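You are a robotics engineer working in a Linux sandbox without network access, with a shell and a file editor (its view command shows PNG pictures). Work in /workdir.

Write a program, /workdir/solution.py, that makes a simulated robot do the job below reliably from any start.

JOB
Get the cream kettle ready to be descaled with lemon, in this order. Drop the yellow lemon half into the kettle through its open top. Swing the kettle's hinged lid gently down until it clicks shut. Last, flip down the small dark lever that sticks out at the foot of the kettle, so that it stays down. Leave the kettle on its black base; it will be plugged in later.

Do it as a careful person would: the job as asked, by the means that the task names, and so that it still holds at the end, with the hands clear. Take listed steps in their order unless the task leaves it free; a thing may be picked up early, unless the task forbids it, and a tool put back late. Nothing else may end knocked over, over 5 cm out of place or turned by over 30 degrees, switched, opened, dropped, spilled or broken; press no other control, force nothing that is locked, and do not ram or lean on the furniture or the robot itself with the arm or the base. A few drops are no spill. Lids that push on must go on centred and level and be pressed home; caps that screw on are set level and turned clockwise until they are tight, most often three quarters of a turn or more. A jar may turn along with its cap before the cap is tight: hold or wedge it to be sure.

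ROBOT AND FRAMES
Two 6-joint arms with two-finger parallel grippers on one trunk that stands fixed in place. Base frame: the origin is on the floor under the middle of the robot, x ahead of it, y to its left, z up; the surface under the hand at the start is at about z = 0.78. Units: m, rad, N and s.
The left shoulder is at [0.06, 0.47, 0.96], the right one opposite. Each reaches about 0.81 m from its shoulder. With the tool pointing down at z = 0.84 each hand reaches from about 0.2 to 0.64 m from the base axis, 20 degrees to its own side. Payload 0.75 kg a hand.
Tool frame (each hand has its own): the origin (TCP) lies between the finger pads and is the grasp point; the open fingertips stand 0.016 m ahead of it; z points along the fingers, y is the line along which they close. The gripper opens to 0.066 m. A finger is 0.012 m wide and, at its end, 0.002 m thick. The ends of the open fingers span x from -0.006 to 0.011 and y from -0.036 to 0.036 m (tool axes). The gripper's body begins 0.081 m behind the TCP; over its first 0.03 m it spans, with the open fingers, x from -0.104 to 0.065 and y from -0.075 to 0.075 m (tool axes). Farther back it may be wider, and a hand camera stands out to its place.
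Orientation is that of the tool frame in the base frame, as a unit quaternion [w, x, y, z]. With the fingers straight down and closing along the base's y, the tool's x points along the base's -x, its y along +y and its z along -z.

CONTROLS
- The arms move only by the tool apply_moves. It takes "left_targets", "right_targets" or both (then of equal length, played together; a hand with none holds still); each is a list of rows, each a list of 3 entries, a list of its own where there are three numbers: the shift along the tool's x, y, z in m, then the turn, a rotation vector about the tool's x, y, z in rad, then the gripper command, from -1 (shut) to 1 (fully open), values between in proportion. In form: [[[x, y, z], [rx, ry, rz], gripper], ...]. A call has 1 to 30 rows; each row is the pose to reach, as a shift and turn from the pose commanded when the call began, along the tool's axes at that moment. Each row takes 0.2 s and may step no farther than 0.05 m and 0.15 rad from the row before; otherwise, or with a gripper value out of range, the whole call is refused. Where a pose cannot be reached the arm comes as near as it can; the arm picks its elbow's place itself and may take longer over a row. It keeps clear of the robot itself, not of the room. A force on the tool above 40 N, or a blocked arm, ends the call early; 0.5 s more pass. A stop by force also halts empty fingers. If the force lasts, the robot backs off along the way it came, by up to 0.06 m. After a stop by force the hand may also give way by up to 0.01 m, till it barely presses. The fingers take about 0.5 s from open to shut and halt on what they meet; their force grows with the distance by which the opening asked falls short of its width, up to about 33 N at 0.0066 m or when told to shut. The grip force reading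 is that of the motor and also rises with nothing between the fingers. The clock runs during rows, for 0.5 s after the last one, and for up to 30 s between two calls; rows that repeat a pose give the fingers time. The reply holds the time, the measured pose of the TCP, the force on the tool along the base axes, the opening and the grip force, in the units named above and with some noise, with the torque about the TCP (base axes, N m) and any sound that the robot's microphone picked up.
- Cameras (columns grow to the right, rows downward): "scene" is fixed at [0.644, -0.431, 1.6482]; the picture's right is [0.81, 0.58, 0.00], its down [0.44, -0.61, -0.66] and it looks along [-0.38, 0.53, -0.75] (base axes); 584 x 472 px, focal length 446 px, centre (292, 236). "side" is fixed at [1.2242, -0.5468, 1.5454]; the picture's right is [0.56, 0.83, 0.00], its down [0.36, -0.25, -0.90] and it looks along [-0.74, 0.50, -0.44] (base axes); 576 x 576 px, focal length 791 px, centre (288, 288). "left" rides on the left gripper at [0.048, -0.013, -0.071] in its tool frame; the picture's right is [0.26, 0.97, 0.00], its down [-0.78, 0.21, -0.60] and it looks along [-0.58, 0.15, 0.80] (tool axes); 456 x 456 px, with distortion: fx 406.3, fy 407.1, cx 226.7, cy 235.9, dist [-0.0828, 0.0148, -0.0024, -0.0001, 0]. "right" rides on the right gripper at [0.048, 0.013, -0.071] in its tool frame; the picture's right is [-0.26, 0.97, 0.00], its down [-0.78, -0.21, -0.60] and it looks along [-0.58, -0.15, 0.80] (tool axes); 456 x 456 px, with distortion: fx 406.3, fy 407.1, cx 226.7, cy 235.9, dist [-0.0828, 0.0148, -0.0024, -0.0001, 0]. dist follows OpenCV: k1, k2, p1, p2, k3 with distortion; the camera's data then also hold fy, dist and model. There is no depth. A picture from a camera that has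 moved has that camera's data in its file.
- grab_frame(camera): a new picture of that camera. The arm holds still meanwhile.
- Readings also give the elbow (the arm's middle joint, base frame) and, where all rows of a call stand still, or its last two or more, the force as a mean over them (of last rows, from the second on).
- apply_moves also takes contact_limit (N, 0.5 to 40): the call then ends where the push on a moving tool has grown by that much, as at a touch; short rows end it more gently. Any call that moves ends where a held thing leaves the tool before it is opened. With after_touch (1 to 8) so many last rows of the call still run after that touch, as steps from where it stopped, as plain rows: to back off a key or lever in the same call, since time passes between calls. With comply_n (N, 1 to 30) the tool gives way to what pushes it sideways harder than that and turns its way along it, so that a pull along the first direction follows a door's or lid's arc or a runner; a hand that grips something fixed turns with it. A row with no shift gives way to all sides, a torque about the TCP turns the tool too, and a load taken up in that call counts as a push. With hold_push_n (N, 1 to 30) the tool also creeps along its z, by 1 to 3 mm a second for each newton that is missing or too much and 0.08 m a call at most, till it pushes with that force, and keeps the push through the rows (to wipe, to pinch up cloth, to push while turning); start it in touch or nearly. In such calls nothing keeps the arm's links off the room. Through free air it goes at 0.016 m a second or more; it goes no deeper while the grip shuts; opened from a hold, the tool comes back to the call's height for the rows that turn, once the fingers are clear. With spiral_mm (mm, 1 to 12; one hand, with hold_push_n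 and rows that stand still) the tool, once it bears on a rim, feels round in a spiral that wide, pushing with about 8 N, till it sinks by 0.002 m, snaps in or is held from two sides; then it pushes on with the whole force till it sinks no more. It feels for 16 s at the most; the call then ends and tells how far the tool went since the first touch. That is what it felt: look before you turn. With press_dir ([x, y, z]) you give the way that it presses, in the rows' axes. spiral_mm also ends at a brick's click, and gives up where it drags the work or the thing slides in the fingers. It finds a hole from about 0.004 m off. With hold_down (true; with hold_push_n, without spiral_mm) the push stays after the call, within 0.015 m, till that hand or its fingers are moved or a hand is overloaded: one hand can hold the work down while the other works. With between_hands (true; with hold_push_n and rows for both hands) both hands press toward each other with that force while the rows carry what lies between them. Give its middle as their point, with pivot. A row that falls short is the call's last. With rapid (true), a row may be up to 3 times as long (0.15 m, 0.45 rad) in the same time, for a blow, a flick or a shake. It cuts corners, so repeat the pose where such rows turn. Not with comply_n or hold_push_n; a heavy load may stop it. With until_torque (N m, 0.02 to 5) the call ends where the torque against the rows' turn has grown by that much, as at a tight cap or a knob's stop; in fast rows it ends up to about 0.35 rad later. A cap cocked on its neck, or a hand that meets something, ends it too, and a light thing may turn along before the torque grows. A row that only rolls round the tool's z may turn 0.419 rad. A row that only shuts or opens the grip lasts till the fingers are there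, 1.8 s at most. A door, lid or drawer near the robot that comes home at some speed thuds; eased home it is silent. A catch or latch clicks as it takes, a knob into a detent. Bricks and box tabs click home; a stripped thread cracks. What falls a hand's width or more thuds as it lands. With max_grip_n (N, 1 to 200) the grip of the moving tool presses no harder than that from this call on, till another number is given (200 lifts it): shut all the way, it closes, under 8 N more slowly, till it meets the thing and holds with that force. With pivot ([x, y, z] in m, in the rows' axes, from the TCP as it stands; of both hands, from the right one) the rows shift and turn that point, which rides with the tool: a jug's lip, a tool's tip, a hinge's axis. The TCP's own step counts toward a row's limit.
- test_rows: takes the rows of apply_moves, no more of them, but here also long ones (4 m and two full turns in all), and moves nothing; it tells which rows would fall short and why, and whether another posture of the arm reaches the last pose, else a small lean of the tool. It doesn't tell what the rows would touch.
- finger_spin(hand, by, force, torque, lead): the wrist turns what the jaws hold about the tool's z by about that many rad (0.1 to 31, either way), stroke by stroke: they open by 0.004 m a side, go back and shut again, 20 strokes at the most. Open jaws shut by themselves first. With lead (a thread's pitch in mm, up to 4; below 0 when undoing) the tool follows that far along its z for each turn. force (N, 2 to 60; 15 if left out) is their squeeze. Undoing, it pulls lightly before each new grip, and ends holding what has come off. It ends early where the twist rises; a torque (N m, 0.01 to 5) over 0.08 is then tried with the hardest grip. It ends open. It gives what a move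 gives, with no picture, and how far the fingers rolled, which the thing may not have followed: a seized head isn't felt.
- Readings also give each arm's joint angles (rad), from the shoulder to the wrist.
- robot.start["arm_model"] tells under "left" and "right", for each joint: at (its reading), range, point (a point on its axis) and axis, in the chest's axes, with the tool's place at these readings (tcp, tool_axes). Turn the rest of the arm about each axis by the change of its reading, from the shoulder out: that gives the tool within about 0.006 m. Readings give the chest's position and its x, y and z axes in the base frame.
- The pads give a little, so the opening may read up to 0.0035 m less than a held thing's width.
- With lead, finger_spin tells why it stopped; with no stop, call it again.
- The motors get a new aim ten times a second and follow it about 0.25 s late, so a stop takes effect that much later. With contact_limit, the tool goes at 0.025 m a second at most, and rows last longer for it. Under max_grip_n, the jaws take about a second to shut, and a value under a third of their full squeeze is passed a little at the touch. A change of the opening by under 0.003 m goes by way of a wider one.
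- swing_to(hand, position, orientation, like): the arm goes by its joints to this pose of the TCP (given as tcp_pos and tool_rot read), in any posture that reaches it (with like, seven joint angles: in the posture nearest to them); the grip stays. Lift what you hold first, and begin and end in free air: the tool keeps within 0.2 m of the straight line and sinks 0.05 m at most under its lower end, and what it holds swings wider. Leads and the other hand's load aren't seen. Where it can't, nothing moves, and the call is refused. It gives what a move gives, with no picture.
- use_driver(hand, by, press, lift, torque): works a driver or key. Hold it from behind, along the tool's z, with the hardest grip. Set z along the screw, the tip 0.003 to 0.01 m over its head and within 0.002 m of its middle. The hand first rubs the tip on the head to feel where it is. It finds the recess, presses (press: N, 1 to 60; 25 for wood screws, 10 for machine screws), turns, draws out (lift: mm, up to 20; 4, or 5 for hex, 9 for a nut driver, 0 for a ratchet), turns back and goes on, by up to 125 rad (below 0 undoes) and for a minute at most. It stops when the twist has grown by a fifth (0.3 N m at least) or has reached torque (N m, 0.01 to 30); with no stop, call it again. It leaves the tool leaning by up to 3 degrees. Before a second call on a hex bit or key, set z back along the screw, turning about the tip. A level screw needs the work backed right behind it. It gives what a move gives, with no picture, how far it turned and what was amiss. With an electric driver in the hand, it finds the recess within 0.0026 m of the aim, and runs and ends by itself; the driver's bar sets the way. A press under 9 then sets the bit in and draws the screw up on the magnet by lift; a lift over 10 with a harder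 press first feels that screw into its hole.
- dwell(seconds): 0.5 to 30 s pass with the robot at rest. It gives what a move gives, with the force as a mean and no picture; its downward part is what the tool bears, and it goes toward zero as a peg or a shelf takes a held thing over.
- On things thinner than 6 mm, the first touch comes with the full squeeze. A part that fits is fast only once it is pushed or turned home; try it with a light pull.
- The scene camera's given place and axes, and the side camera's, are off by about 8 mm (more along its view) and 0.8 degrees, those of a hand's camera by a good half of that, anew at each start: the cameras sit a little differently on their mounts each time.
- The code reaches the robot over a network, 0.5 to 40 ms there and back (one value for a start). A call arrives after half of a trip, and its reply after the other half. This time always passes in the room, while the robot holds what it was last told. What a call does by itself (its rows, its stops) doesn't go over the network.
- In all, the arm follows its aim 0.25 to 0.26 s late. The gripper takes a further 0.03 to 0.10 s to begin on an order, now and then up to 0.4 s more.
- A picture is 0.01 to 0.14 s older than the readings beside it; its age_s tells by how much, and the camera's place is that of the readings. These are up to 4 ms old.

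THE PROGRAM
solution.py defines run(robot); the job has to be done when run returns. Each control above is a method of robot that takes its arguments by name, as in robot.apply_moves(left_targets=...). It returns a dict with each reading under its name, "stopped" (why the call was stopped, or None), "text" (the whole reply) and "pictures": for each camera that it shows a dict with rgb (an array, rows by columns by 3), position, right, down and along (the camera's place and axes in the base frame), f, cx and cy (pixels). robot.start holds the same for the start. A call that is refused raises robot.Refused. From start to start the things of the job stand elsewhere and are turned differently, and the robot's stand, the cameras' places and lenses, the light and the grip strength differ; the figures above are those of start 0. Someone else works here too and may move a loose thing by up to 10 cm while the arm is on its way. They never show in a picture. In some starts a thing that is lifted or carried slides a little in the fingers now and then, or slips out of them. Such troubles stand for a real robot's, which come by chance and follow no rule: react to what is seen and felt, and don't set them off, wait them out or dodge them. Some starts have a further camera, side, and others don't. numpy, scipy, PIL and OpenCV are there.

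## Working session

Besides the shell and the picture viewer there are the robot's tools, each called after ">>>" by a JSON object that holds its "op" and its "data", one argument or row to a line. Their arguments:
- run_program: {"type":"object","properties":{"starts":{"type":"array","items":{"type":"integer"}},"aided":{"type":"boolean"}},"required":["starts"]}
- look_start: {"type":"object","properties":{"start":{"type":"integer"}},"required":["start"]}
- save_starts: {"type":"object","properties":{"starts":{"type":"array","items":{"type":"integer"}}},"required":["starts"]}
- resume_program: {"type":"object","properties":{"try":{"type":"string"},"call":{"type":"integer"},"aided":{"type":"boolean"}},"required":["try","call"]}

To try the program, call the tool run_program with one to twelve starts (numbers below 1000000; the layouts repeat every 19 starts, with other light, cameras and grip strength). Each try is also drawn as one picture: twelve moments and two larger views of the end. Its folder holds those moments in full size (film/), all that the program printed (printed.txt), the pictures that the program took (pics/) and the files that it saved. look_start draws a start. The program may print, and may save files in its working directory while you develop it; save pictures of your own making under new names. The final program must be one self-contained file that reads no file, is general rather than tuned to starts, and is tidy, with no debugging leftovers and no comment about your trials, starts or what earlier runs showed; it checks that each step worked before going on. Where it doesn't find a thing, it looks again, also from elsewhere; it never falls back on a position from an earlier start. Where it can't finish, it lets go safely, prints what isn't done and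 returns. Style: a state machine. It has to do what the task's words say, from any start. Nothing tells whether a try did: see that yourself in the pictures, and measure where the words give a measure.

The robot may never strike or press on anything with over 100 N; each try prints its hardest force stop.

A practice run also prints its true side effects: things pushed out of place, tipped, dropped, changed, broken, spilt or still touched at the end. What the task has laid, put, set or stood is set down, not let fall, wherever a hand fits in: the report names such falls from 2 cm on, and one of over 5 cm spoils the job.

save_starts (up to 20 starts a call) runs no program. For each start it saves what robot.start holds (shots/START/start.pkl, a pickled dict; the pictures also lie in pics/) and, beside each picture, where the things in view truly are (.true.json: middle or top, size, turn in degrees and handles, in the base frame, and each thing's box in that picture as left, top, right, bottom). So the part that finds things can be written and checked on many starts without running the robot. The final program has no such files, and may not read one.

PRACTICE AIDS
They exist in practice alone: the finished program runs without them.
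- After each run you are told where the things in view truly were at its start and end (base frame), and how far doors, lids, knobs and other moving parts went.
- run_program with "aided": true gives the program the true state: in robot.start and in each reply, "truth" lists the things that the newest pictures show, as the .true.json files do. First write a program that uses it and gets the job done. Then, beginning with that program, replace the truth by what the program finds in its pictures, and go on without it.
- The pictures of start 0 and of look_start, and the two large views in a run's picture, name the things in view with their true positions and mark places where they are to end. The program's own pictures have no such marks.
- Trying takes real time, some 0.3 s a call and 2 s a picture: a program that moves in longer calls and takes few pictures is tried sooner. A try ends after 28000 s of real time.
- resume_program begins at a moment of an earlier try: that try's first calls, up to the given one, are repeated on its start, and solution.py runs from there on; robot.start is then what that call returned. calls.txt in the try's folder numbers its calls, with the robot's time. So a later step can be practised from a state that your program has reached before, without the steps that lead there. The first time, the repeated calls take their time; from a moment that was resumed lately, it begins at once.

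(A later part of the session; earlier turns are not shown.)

```bash
cd /workdir && cat src/10_vision.py
```

```text
"""Get the kettle ready for descaling: lemon half in, lid shut, lever down.

The fixed cameras tell roughly where things are. Before each step the working
hand fits an outline model of the kettle to its own picture, which tells where
its fingers truly are, and the step is then made relative to the kettle.

Lengths are in metres and angles in degrees. Poses are 4 x 4 matrices.
"""
import itertools
from collections import Counter, namedtuple
from enum import Enum, auto

import cv2
import numpy as np
from scipy.interpolate import CubicSpline
from scipy.optimize import least_squares
from scipy.spatial import ConvexHull
from scipy.spatial.transform import Rotation

COUNTER_Z = 0.78
WORK_AREA = ((0.20, 0.80), (-0.55, 0.60))
UP = np.array([0.0, 0.0, 1.0])


# ------------------------------------------------------------------ geometry

def unit(v):
    return v / np.maximum(np.linalg.norm(v, axis=-1, keepdims=True), 1e-12)


def turn(axis, degrees):
    return Rotation.from_euler(axis, degrees, degrees=True).as_matrix()


def pose(rotation=np.eye(3), position=(0, 0, 0)):
    matrix = np.eye(4)
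    matrix[:3, :3], matrix[:3, 3] = rotation, position
    return matrix


def inverse(matrix):
    return pose(matrix[:3, :3].T, -matrix[:3, :3].T @ matrix[:3, 3])


def apply(matrix, points):
    return np.asarray(points) @ matrix[:3, :3].T + matrix[:3, 3]


def nudge(twist, about):
    """The pose that turns by twist[3:] (rad) about a point and shifts by twist[:3]."""
    rotation = Rotation.from_rotvec(twist[3:]).as_matrix()
    return pose(rotation, twist[:3] + about - rotation @ about)


def bearing(vector):
    return np.degrees(np.arctan2(vector[1], vector[0]))


def heading(degrees):
    return turn("z", degrees)[:, 0]


def ring(radius, height, angles, centre=0.0):
    return np.stack([centre + radius * np.cos(angles), radius * np.sin(angles),
                     height + 0 * angles], axis=-1)


def lathe(profile, centre=0.0, count=48):
    angles = np.linspace(0, 2 * np.pi, count, endpoint=False)
    return np.vstack([ring(radius, height, angles, centre) for radius, height in profile])


# -------------------------------------------------------------------- shapes
# The kettle's frame: origin on the counter under its axis, x toward the spout.
# An outline has one row per sample: point, tangent, outward direction, contrast
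# (1: brighter outside, 0: either way) and the part that it belongs to.

WALL, FOOT, RIM, GAUGE, HANDLE, LID, KNOB, LEVER, BASE, FINGER = range(10)

RIM_Z, RIM_RADIUS, BASE_RADIUS = 0.211, 0.0573, 0.0895
LID_OPEN, LEVER_DOWN = 82.0, 14.0
LEVER_BEARING = 120.0
KNOB_CENTRE = np.array([0.0745, 0.0, 0.0227])
PADDLE_TOP = np.array([0.039, 0.0, 0.004])
LEMON_RADIUS, LEMON_HEIGHT = 0.0255, 0.033
FULL_OPENING = 0.066


def wall_radius(height):
    return 0.0796 - 0.1112 * (height - 0.0337)


def lid_frame(angle):
    return pose(turn("y", -angle), [-0.062, 0, 0.215])


def lever_frame(angle):
    return pose(turn("z", LEVER_BEARING)) @ pose(turn("y", angle), [0.0726, 0, 0.038])


class Solid:
    """A convex body."""

    def __init__(self, vertices):
        self.vertices = np.array(vertices, float)
        self.faces = np.unique(ConvexHull(self.vertices).equations.round(6), axis=0)

    def hides(self, points, eye, frame=np.eye(4), margin=0.0012):
        """Which of the points lie behind it, seen from the eye."""
        points, eye = apply(inverse(frame), points), apply(inverse(frame), eye)
        height = points @ self.faces[:, :3].T + self.faces[:, 3] + margin
        rate = (eye - points) @ self.faces[:, :3].T
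        crossing = -height / np.where(np.abs(rate) < 1e-12, 1e-12, rate)
        enters = np.where(rate < 0, crossing, 0).max(axis=1)
        leaves = np.where(rate >= 0, crossing, 1).min(axis=1)
        return enters < leaves

    def distance(self, points, frame=np.eye(4)):
        """A lower bound on how far each point is from it; negative inside."""
        points = apply(inverse(frame), points)
        return (points @ self.faces[:, :3].T + self.faces[:, 3]).max(axis=1)

    def outline(self, eye, frame, spacing, contrast, part):
        vertices = apply(frame, self.vertices)
        centre = vertices.mean(axis=0)
        along = unit(centre - eye)
        across = unit(np.cross(along, np.eye(3)[np.abs(along).argmin()]))
        rays = vertices - eye
        flat = rays @ np.array([across, np.cross(along, across)]).T / (rays @ along)[:, None]
        start = ConvexHull(flat).vertices
        end = np.roll(start, -1)
        run = np.r_[0, np.cumsum(np.linalg.norm(flat[end] - flat[start], axis=1))]
        stations = np.arange(0, run[-1], spacing / np.linalg.norm(centre - eye))
        side = np.searchsorted(run, stations, "right") - 1
        share = ((stations - run[side]) / np.diff(run)[side])[:, None]
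        tangents = vertices[end[side]] - vertices[start[side]]
        points = vertices[start[side]] + share * tangents
        return edge(points, unit(points - centre), contrast, part, tangents)


def edge(points, outward, contrast, part, tangents=None):
    tangents = np.gradient(points, axis=0) if tangents is None else tangents
    return np.hstack([points, unit(tangents), np.broadcast_to(outward, points.shape),
                      np.tile([contrast, part], (len(points), 1))])


def tube_outline(spine, radius, eye, contrast, part):
    tangents = np.gradient(spine, axis=0)
    outward = unit(np.cross(tangents, spine - eye))
    return np.vstack([edge(spine + side * radius * outward, side * outward, contrast, part, tangents)
                      for side in (-1, 1)])


BODY_SOLID = Solid(lathe([(0.0796, 0.016), (0.0796, 0.0337), (0.0602, 0.208)], count=32))
BASE_SOLID = Solid(lathe([(BASE_RADIUS, 0.001), (BASE_RADIUS, 0.02)], count=60))
LID_SOLID = Solid(np.minimum(lathe([(0.0566, -0.0047), (0.0576, -0.0012), (0.0566, 0.0022),
                                    (0.0403, 0.0065), (0.0173, 0.0095)], 0.0613, 60), [0.1026, 1, 1]))
KNOB_SOLID = Solid(lathe([(0.0094, 0.0187), (0.0114, 0.0211), (0.0114, 0.0242), (0.0094, 0.0266)],
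                         KNOB_CENTRE[0], 36))
PADDLE_SOLID = Solid(list(itertools.product((0.0244, 0.0521), (-0.0128, 0.0128), (-0.0018, 0.0042))))
HANDLE_RADIUS = 0.0105
HANDLE_SPINE = CubicSpline(
    [0, 1, 2, 3, 5.5, 8, 9, 10, 11.5],
    [[-0.084, 0, 0.054], [-0.101, 0, 0.0586], [-0.1194, 0, 0.068], [-0.1255, 0, 0.086],
     [-0.1242, 0, 0.125], [-0.1222, 0, 0.164], [-0.1175, 0, 0.182], [-0.101, 0, 0.1932],
     [-0.072, 0, 0.1938]])(np.linspace(0, 11.5, 36))
INNER_FLOOR = lathe([(0.056, 0.058)])
LEMON_DOME = lathe([(LEMON_RADIUS * np.cos(a), LEMON_HEIGHT * np.sin(a))
                    for a in np.linspace(0, 1.5, 12)], count=32)


def kettle_outline(eye, lid, lever):
    """The kettle's edges that can be seen from the eye, with lid and lever at these angles."""
    pieces = []
    heights = np.linspace(0.039, 0.183, 22)
    half_turn = np.arccos(np.clip(wall_radius(eye[2]) / max(np.hypot(*eye[:2]), 1e-6), -1, 1))
    for angle in np.arctan2(eye[1], eye[0]) + half_turn * np.array([-1, 1]):
        pieces.append(edge(ring(wall_radius(heights), heights, angle + 0 * heights),
                           [np.cos(angle), np.sin(angle), 0], 0, WALL))
    around = np.linspace(-np.pi, np.pi, 90)
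    pieces.append(edge(ring(wall_radius(0.0337), 0.0337, around), UP, 1, FOOT))
    around = np.linspace(-np.pi, np.pi, 64)
    spout = np.exp(-(np.degrees(around) / 17.4) ** 2)
    pieces.append(tube_outline(ring(RIM_RADIUS + 0.0203 * spout, RIM_Z + 0.0013 * spout, around),
                               0.0018, eye, 0, RIM))
    heights = np.linspace(0.054, 0.158, 16)
    for angle, side in ((np.radians(68), -1), (np.radians(88), 1)):
        pieces.append(edge(ring(wall_radius(heights), heights, angle + 0 * heights),
                           [-side * np.sin(angle), side * np.cos(angle), 0], 1, GAUGE))
    for height, side in ((0.051, -1), (0.161, 1)):
        pieces.append(edge(ring(wall_radius(height), height, np.radians(np.linspace(70, 86, 6))),
                           side * UP, 1, GAUGE))
    pieces += [tube_outline(HANDLE_SPINE, HANDLE_RADIUS, eye, 1, HANDLE),
               LID_SOLID.outline(eye, lid_frame(lid), 0.005, 1, LID),
               KNOB_SOLID.outline(eye, lid_frame(lid), 0.003, 0, KNOB),
               PADDLE_SOLID.outline(eye, lever_frame(lever), 0.003, 0, LEVER),
               BASE_SOLID.outline(eye, np.eye(4), 0.015, 1, BASE)]
    edges = np.vstack(pieces)
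    points, part = edges[:, :3], edges[:, 10]
    sight = unit(eye - points)
    facing = (unit(points * [1, 1, 0]) * sight).sum(axis=1) + 0.1 * sight[:, 2]
    hidden = np.isin(part, (FOOT, GAUGE)) & (facing < 0.2)
    hidden |= (part == RIM) & (facing < 0.1) & (eye[2] < RIM_Z + 0.014)
    hidden |= (part != RIM) & BODY_SOLID.hides(points, eye, margin=0.002)
    hidden |= (part != LID) & LID_SOLID.hides(points, eye, lid_frame(lid))
    hidden |= KNOB_SOLID.hides(points, eye, lid_frame(lid))
    hidden |= PADDLE_SOLID.hides(points, eye, lever_frame(lever))
    return edges[~hidden]


def finger_outline(opening):
    """The fingers' edges as the hand's camera sees them, in the tool frame."""
    lines = [((0.0084, 0.0017, 0.016), (0.0157, 0.0175, -0.02), (1, 0, 0), 30),
             ((0.0084, 0.0, 0.016), (-0.0013, 0.0, 0.016), (0, -1, 0), 12),
             ((-0.0013, 0.0, 0.016), (-0.0177, 0.0045, -0.03), (0, -1, 0), 30)]
    pieces = []
    for side, (start, end, outward, count) in itertools.product((-1, 1), lines):
        points = np.linspace(start, end, count + 2)[1:-1] + [0, opening / 2, 0]
        mirror = np.array([1, side, 1])
        pieces.append(edge(points * mirror, outward * mirror, 1, FINGER))
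    return np.vstack(pieces)


def finger_corners(opening):
    """The corners of each finger, in the tool frame."""
    corners = np.array(list(itertools.product((-0.0013, 0.0084), (0, 0.002), (0.016,)))
                       + list(itertools.product((-0.0234, 0.021), (0.005, 0.029), (-0.046,))))
    return [(corners + [0, opening / 2, 0]) * [1, side, 1] for side in (-1, 1)]


# -------------------------------------------------------------------- vision

Fit = namedtuple("Fit", "camera quality")
Blob = namedtuple("Blob", "centre area width whole")

GOOD_FIT = 0.42
DIRECTIONS = 16


def sample(image, pixels):
    pixels = pixels.astype(np.float32)
    return cv2.remap(image, pixels[..., 0], pixels[..., 1], cv2.INTER_LINEAR)


def edge_strength(grad_x, grad_y, normals, contrast):
    """How much a gradient looks like an edge with this normal, from 0 to 1."""
    across = grad_x * normals[..., 0] + grad_y * normals[..., 1]
    along = np.abs(grad_x * normals[..., 1] - grad_y * normals[..., 0])
    excess = np.maximum(np.where(contrast == 0, np.abs(across), across) - along, 0)
    return excess / (excess + 0.15)


class View:
    """A picture without its lens distortion, ready for matching outlines.

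    The methods take "camera" as the camera's pose in the frame of the points given.
    """

    def __init__(self, picture):
        self.focal = np.array([picture["f"], picture.get("fy") or picture["f"]], float)
        self.middle = np.array([picture["cx"], picture["cy"]], float)
        self.rgb = np.ascontiguousarray(picture["rgb"], np.uint8)
        if picture.get("dist") is not None:
            lens = np.vstack([np.c_[np.diag(self.focal), self.middle], UP])
            self.rgb = cv2.undistort(self.rgb, lens, np.array(picture["dist"], float))
        axes = np.array([picture["right"], picture["down"], picture["along"]], float).T
        self.camera = pose(Rotation.from_matrix(axes).as_matrix(), picture["position"])
        self.size = np.array(self.rgb.shape[1::-1])
        self.covered = np.zeros(self.rgb.shape[:2], np.uint8)
        shade = np.sqrt(cv2.GaussianBlur(self.rgb.astype(np.float32).mean(axis=2), (0, 0), 1.0) + 8)
        self.grad_x = cv2.Sobel(shade, cv2.CV_32F, 1, 0) / 8
        self.grad_y = cv2.Sobel(shade, cv2.CV_32F, 0, 1) / 8

    def pixels(self, local):
        return local[..., :2] / np.maximum(local[..., 2:], 1e-3) * self.focal + self.middle

    def project(self, camera, points):
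        return self.pixels(apply(inverse(camera), points))

    def ray(self, camera, pixel):
        return camera[:3, :3] @ unit(np.r_[(np.array(pixel) - self.middle) / self.focal, 1])

    def cover(self, camera, bodies):
        """Leave out what these convex bodies hide."""
        for corners in bodies:
            hull = cv2.convexHull(self.project(camera, corners).astype(np.int32))
            cv2.fillConvexPoly(self.covered, hull, 255)
        self.covered = cv2.dilate(self.covered, np.ones((9, 9), np.uint8))

    def shows(self, pixels):
        inside = ((pixels > 3) & (pixels < self.size - 4)).all(axis=-1)
        return inside & (sample(self.covered, np.clip(pixels, 0, self.size)[None])[0] == 0)

    def trace(self, camera, edges):
        """The pixels of an outline, and its outward normals there."""
        points = edges[:, :3]
        pixels = self.project(camera, points)
        tangents = unit(self.project(camera, points + 1e-4 * edges[:, 3:6]) - pixels)
        normals = tangents[:, ::-1] * [1, -1]
        outward = self.project(camera, points + 1e-4 * edges[:, 6:9]) - pixels
        return pixels, np.where((outward * normals).sum(axis=1, keepdims=True) < 0, -normals, normals)

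    def match(self, pixels, normals, contrast, reach):
        """For each sample: how far off the likeliest edge lies (px), and how likely it is."""
        offsets = np.arange(-np.ceil(2.5 * reach) - 1, np.ceil(2.5 * reach) + 1.1, 0.5)
        probes = pixels[:, None] + offsets[:, None] * normals[:, None]
        strength = edge_strength(sample(self.grad_x, probes), sample(self.grad_y, probes),
                                 normals[:, None], contrast[:, None])
        before, here, after = strength[:, :-2], strength[:, 1:-1], strength[:, 2:]
        peaks = offsets[1:-1] + np.clip(0.25 * (before - after)
                                        / np.minimum(before - 2 * here + after, -1e-9), -0.25, 0.25)
        likely = here * (here >= before) * (here > after) * np.exp(-0.5 * (peaks / reach) ** 2)
        best = np.arange(len(pixels)), likely.argmax(axis=1)
        return peaks[best], likely[best]

    def support(self, camera, edges, least=40):
        """How well the visible part of an outline lies on edges, from 0 to 1."""
        pixels, normals = self.trace(camera, edges)
        seen = self.shows(pixels)
        if not seen.any():
            return 0.0
        likely = self.match(pixels[seen], normals[seen], edges[seen, 9], 1.5)[1]
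        return likely.sum() / max(seen.sum(), least)

    def edge_maps(self, slack):
        """Edge strength within slack pixels: a map for each direction, then for each pair."""
        disc = cv2.getStructuringElement(cv2.MORPH_ELLIPSE, (2 * slack + 1,) * 2)
        maps = []
        for angle in np.arange(DIRECTIONS) * 2 * np.pi / DIRECTIONS:
            normal = np.array([np.cos(angle), np.sin(angle)], np.float32)
            strength = edge_strength(self.grad_x, self.grad_y, normal, 1) * (self.covered == 0)
            maps.append(cv2.GaussianBlur(cv2.dilate(strength, disc), (0, 0), slack * 0.7))
        half = DIRECTIONS // 2
        maps = np.array(maps + [np.maximum(a, b) for a, b in zip(maps[:half], maps[half:])])
        maps -= 0.8 * maps.mean(axis=(1, 2), keepdims=True)
        maps[:, [0, -1], :] = maps[:, :, [0, -1]] = maps[:, self.covered > 0] = 0
        return maps

    def rate(self, maps, camera, edges, twists, about):
        """A rough score for the outline under each of many nudges of the camera."""
        normals = self.trace(camera, edges)[1]
        index = np.rint(np.arctan2(normals[:, 1], normals[:, 0]) / (2 * np.pi) * DIRECTIONS).astype(int)
        index = np.where(edges[:, 9] == 0, DIRECTIONS + index % (DIRECTIONS // 2), index % DIRECTIONS)
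        scores = []
        for batch in np.array_split(twists, 1 + len(twists) // 2000):
            turns = Rotation.from_rotvec(batch[:, 3:]).as_matrix()
            moved = (edges[:, :3] - about - batch[:, None, :3]) @ turns + about
            pixels = np.clip(self.project(camera, moved) + 0.5, 0, self.size - 1).astype(int)
            scores.append(maps[index, pixels[..., 1], pixels[..., 0]].mean(axis=1))
        return np.concatenate(scores)

    def refine(self, camera, outline, about, doubt, twist):
        """Improve a nudge of the camera till the outline lies on the picture's edges."""
        twist = twist.copy()
        for reach in (4, 3, 2, 1.5):
            edges = outline((nudge(twist, about) @ camera)[:3, 3])
            for _ in range(3):
                moved = nudge(twist, about) @ camera
                pixels, normals = self.trace(moved, edges)
                seen = self.shows(pixels)
                if seen.sum() < 20:
                    return Fit(moved, 0.0)
                pixels, normals, points = pixels[seen], normals[seen], edges[seen, :3]
                offsets, likely = self.match(pixels, normals, edges[seen, 9], reach)
                slopes = np.array([
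                    ((self.project(nudge(twist + step, about) @ camera, points) - pixels)
                     * normals).sum(axis=1) / 1e-5 for step in 1e-5 * np.eye(6)])
                weighted = slopes * 0.2 * likely / (1 + (offsets / (0.6 * reach)) ** 2)
                twist += np.linalg.solve(weighted @ slopes.T + np.diag(doubt ** -2.0),
                                         weighted @ offsets - twist / doubt ** 2)
        moved = nudge(twist, about) @ camera
        strain = 0.002 * np.sum((twist / doubt) ** 2)
        return Fit(moved, self.support(moved, outline(moved[:3, 3])) - strain)

    def align(self, camera, outline, about, shift_doubt, turn_doubt):
        """The camera pose near the given one at which outline(eye) fits best."""
        doubt = np.repeat([shift_doubt, np.radians(turn_doubt)], 3)
        edges = outline(camera[:3, 3])
        edges = edges[(np.abs(self.project(camera, edges[:, :3]) - self.middle) < 0.65 * self.size).all(axis=1)]
        if len(edges) < 40:
            return Fit(camera, 0.0)
        edges = edges[::max(1, len(edges) // 130)]
        random = np.random.default_rng(0)
        twists = np.zeros((1, 6))
        for slack, count, scatter, keep in ((6, 20000, 1.1, 60), (4, 120, 0.25, 40), (2, 120, 0.1, 200)):
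            twists = np.vstack([twists, np.repeat(twists, count, axis=0)
                                + scatter * doubt * random.standard_normal((count * len(twists), 6))])
            scores = self.rate(self.edge_maps(slack), camera, edges, twists, about)
            twists = twists[np.argsort(0.001 * ((twists / doubt) ** 2).sum(axis=1) - scores)[:keep]]
        starts = [np.zeros(6)]
        for twist in twists:
            if len(starts) < 5 and all(np.linalg.norm((twist - other) / doubt) > 0.6 for other in starts):
                starts.append(twist)
        return max((self.refine(camera, outline, about, doubt, twist) for twist in starts),
                   key=lambda fit: fit.quality)

    def yellow_blobs(self):
        """Patches of yellow peel, alone and with their glare, and pale cut faces. Largest first."""
        red, green, blue = cv2.split(cv2.GaussianBlur(self.rgb, (0, 0), 0.8).astype(np.float32))
        light = np.minimum(red, green)
        tint = (light - blue - 8) / (red + 1) * (green > 0.68 * red) * (green < 1.15 * red)
        peel = tint > 0.42
        peel_or_pale = peel | (light > 215) | (light > 160) & (tint > 0.06)
        blobs = []
        for mask in (peel, peel_or_pale):
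            for contour in contours(mask):
                centre, area = centre_and_area(contour)
                blob = Blob(centre, area, 2 * cv2.minEnclosingCircle(contour)[1], self.shows(contour).all())
                inside = cv2.fillPoly(np.zeros_like(self.covered), [contour.astype(np.int32)], 1)
                border = cv2.dilate(inside, np.ones((9, 9), np.uint8)) - inside
                mean_tint, fullness = cv2.mean(tint, inside)[0], area / blob.width ** 2
                convex = cv2.contourArea(contour) > 0.85 * area
                is_peel = fullness > 0.25 and (mask is peel or convex and mean_tint > 0.35)
                is_face = (fullness > 0.55 and convex and blob.whole and mean_tint > 0.06
                           and cv2.mean(light, border)[0] < 0.7 * cv2.mean(light, inside)[0])
                if is_peel or is_face:
                    blobs.append(blob)
        return sorted(blobs, key=lambda blob: -blob.area)


def contours(mask):
    mask = cv2.morphologyEx(mask.astype(np.uint8), cv2.MORPH_OPEN, np.ones((3, 3), np.uint8))
    return [contour[:, 0].astype(np.float32)
            for contour in cv2.findContours(mask, cv2.RETR_EXTERNAL, cv2.CHAIN_APPROX_NONE)[0]
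            if cv2.contourArea(contour) > 20]


def centre_and_area(pixels):
    moments = cv2.moments(cv2.convexHull(pixels.astype(np.float32)))
    return np.array([moments["m10"], moments["m01"]]) / max(moments["m00"], 1e-9), moments["m00"]


def search_kettle(view, camera, lid, lever):
    """The kettle's pose anywhere in the work area, and how well it fits."""
    def outline(eye):
        return kettle_outline(eye, lid, lever)

    def rate_around(maps, place, yaw, shifts, parts):
        local = inverse(pose(turn("z", yaw), place)) @ camera
        edges = outline(local[:3, 3])
        twists = np.c_[-shifts @ turn("z", yaw), np.zeros_like(shifts)]
        return view.rate(maps, local, edges[np.isin(edges[:, 10], parts)], twists, np.zeros(3))

    def grid(half, count):
        steps = np.linspace(-half, half, count)
        return np.array(list(itertools.product(steps, steps, [0.0])))

    distance = np.linalg.norm(camera[:3, 3] - [np.mean(WORK_AREA[0]), 0, COUNTER_Z])
    maps = view.edge_maps(int(np.clip(0.005 * view.focal[0] / distance + 0.5, 2, 6)))
    places, scores = [], []
    for x, y in itertools.product(*(np.arange(low + 0.05, high, 0.1) for low, high in WORK_AREA)):
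        cell = np.array([x, y, COUNTER_Z])
        if view.shows(view.project(camera, cell + np.outer([0.05, 0.2], UP))).any():
            places += list(cell + grid(0.046, 13))
            scores += list(rate_around(maps, cell, bearing(camera[:3, 3] - cell), grid(0.046, 13),
                                       (WALL, FOOT, RIM)))
    peaks = []
    for index in np.argsort(scores)[::-1]:
        if all(np.linalg.norm(places[index] - peak) > 0.03 for peak in peaks):
            peaks.append(places[index])
        if len(peaks) == 6:
            break
    guesses = []
    for place, yaw in itertools.product(peaks, range(0, 360, 12)):
        scores = rate_around(maps, place, yaw, grid(0.018, 7), range(BASE))
        guesses.append((scores.max(), pose(turn("z", yaw), place + grid(0.018, 7)[scores.argmax()])))
    guesses.sort(key=lambda guess: -guess[0])
    doubt = np.r_[0.02, 0.02, 0.01, np.radians([0.8, 0.8, 10])]
    fits = [view.refine(inverse(guess) @ camera, outline, np.zeros(3), doubt, np.zeros(6))
            for _, guess in guesses[:4]]
    if not fits:
        return None, 0.0
    best = max(fits, key=lambda fit: fit.quality)
    found = camera @ inverse(best.camera)
    return pose(turn("z", bearing(found[:3, 0])), [*found[:2, 3], COUNTER_Z]), best.quality


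def find_lemons(view, camera):
    """Yellow things of the lemon's size on the counter, likeliest first: (foot's middle, blob)."""
    found = []
    for blob in view.yellow_blobs():
        ray = view.ray(camera, blob.centre)
        if ray[2] > -0.1:
            continue
        distance = (COUNTER_Z + 0.4 * LEMON_HEIGHT - camera[2, 3]) / ray[2]
        foot = np.r_[(camera[:3, 3] + distance * ray)[:2], COUNTER_Z]
        size = blob.width / view.focal[0] * distance * (ray @ camera[:3, 2]) ** 1.5 / (2 * LEMON_RADIUS)
        if (0.55 < size < 1.45 and all(low < value < high for value, (low, high) in zip(foot, WORK_AREA))
                and all(np.linalg.norm(foot - other) > LEMON_RADIUS for _, other, _ in found)):
            found.append((abs(size - 1), foot, blob))
    return [(foot, blob) for _, foot, blob in sorted(found, key=lambda item: item[0])]


def fit_lemon(view, camera, foot, blob):
    """Where a lemon half, cut face down, must stand to fill this blob."""
    eye = camera[:3, 3]
    for _ in range(8):
        centre, area = centre_and_area(view.project(camera, foot + LEMON_DOME))
        ray = unit(foot - eye) + view.ray(camera, blob.centre) - view.ray(camera, centre)
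        foot = eye + unit(ray) * np.linalg.norm(foot - eye) * np.sqrt(area / blob.area)
    return foot


def yellow_share(view, camera, border):
    """How much of the area within a border is yellower than the rest of it, however dim."""
    area = np.zeros_like(view.covered)
    cv2.fillConvexPoly(area, view.project(camera, border).astype(np.int32), 1)
    area = (area > 0) & (view.covered == 0)
    if not area.any():
        return 0.0
    red, green, blue = cv2.split(cv2.GaussianBlur(view.rgb.astype(np.float32), (0, 0), 2))
    tint = ((np.minimum(red, green) - blue) / (red + 6))[area]
    return np.mean(tint > np.median(tint) + 0.2)
```

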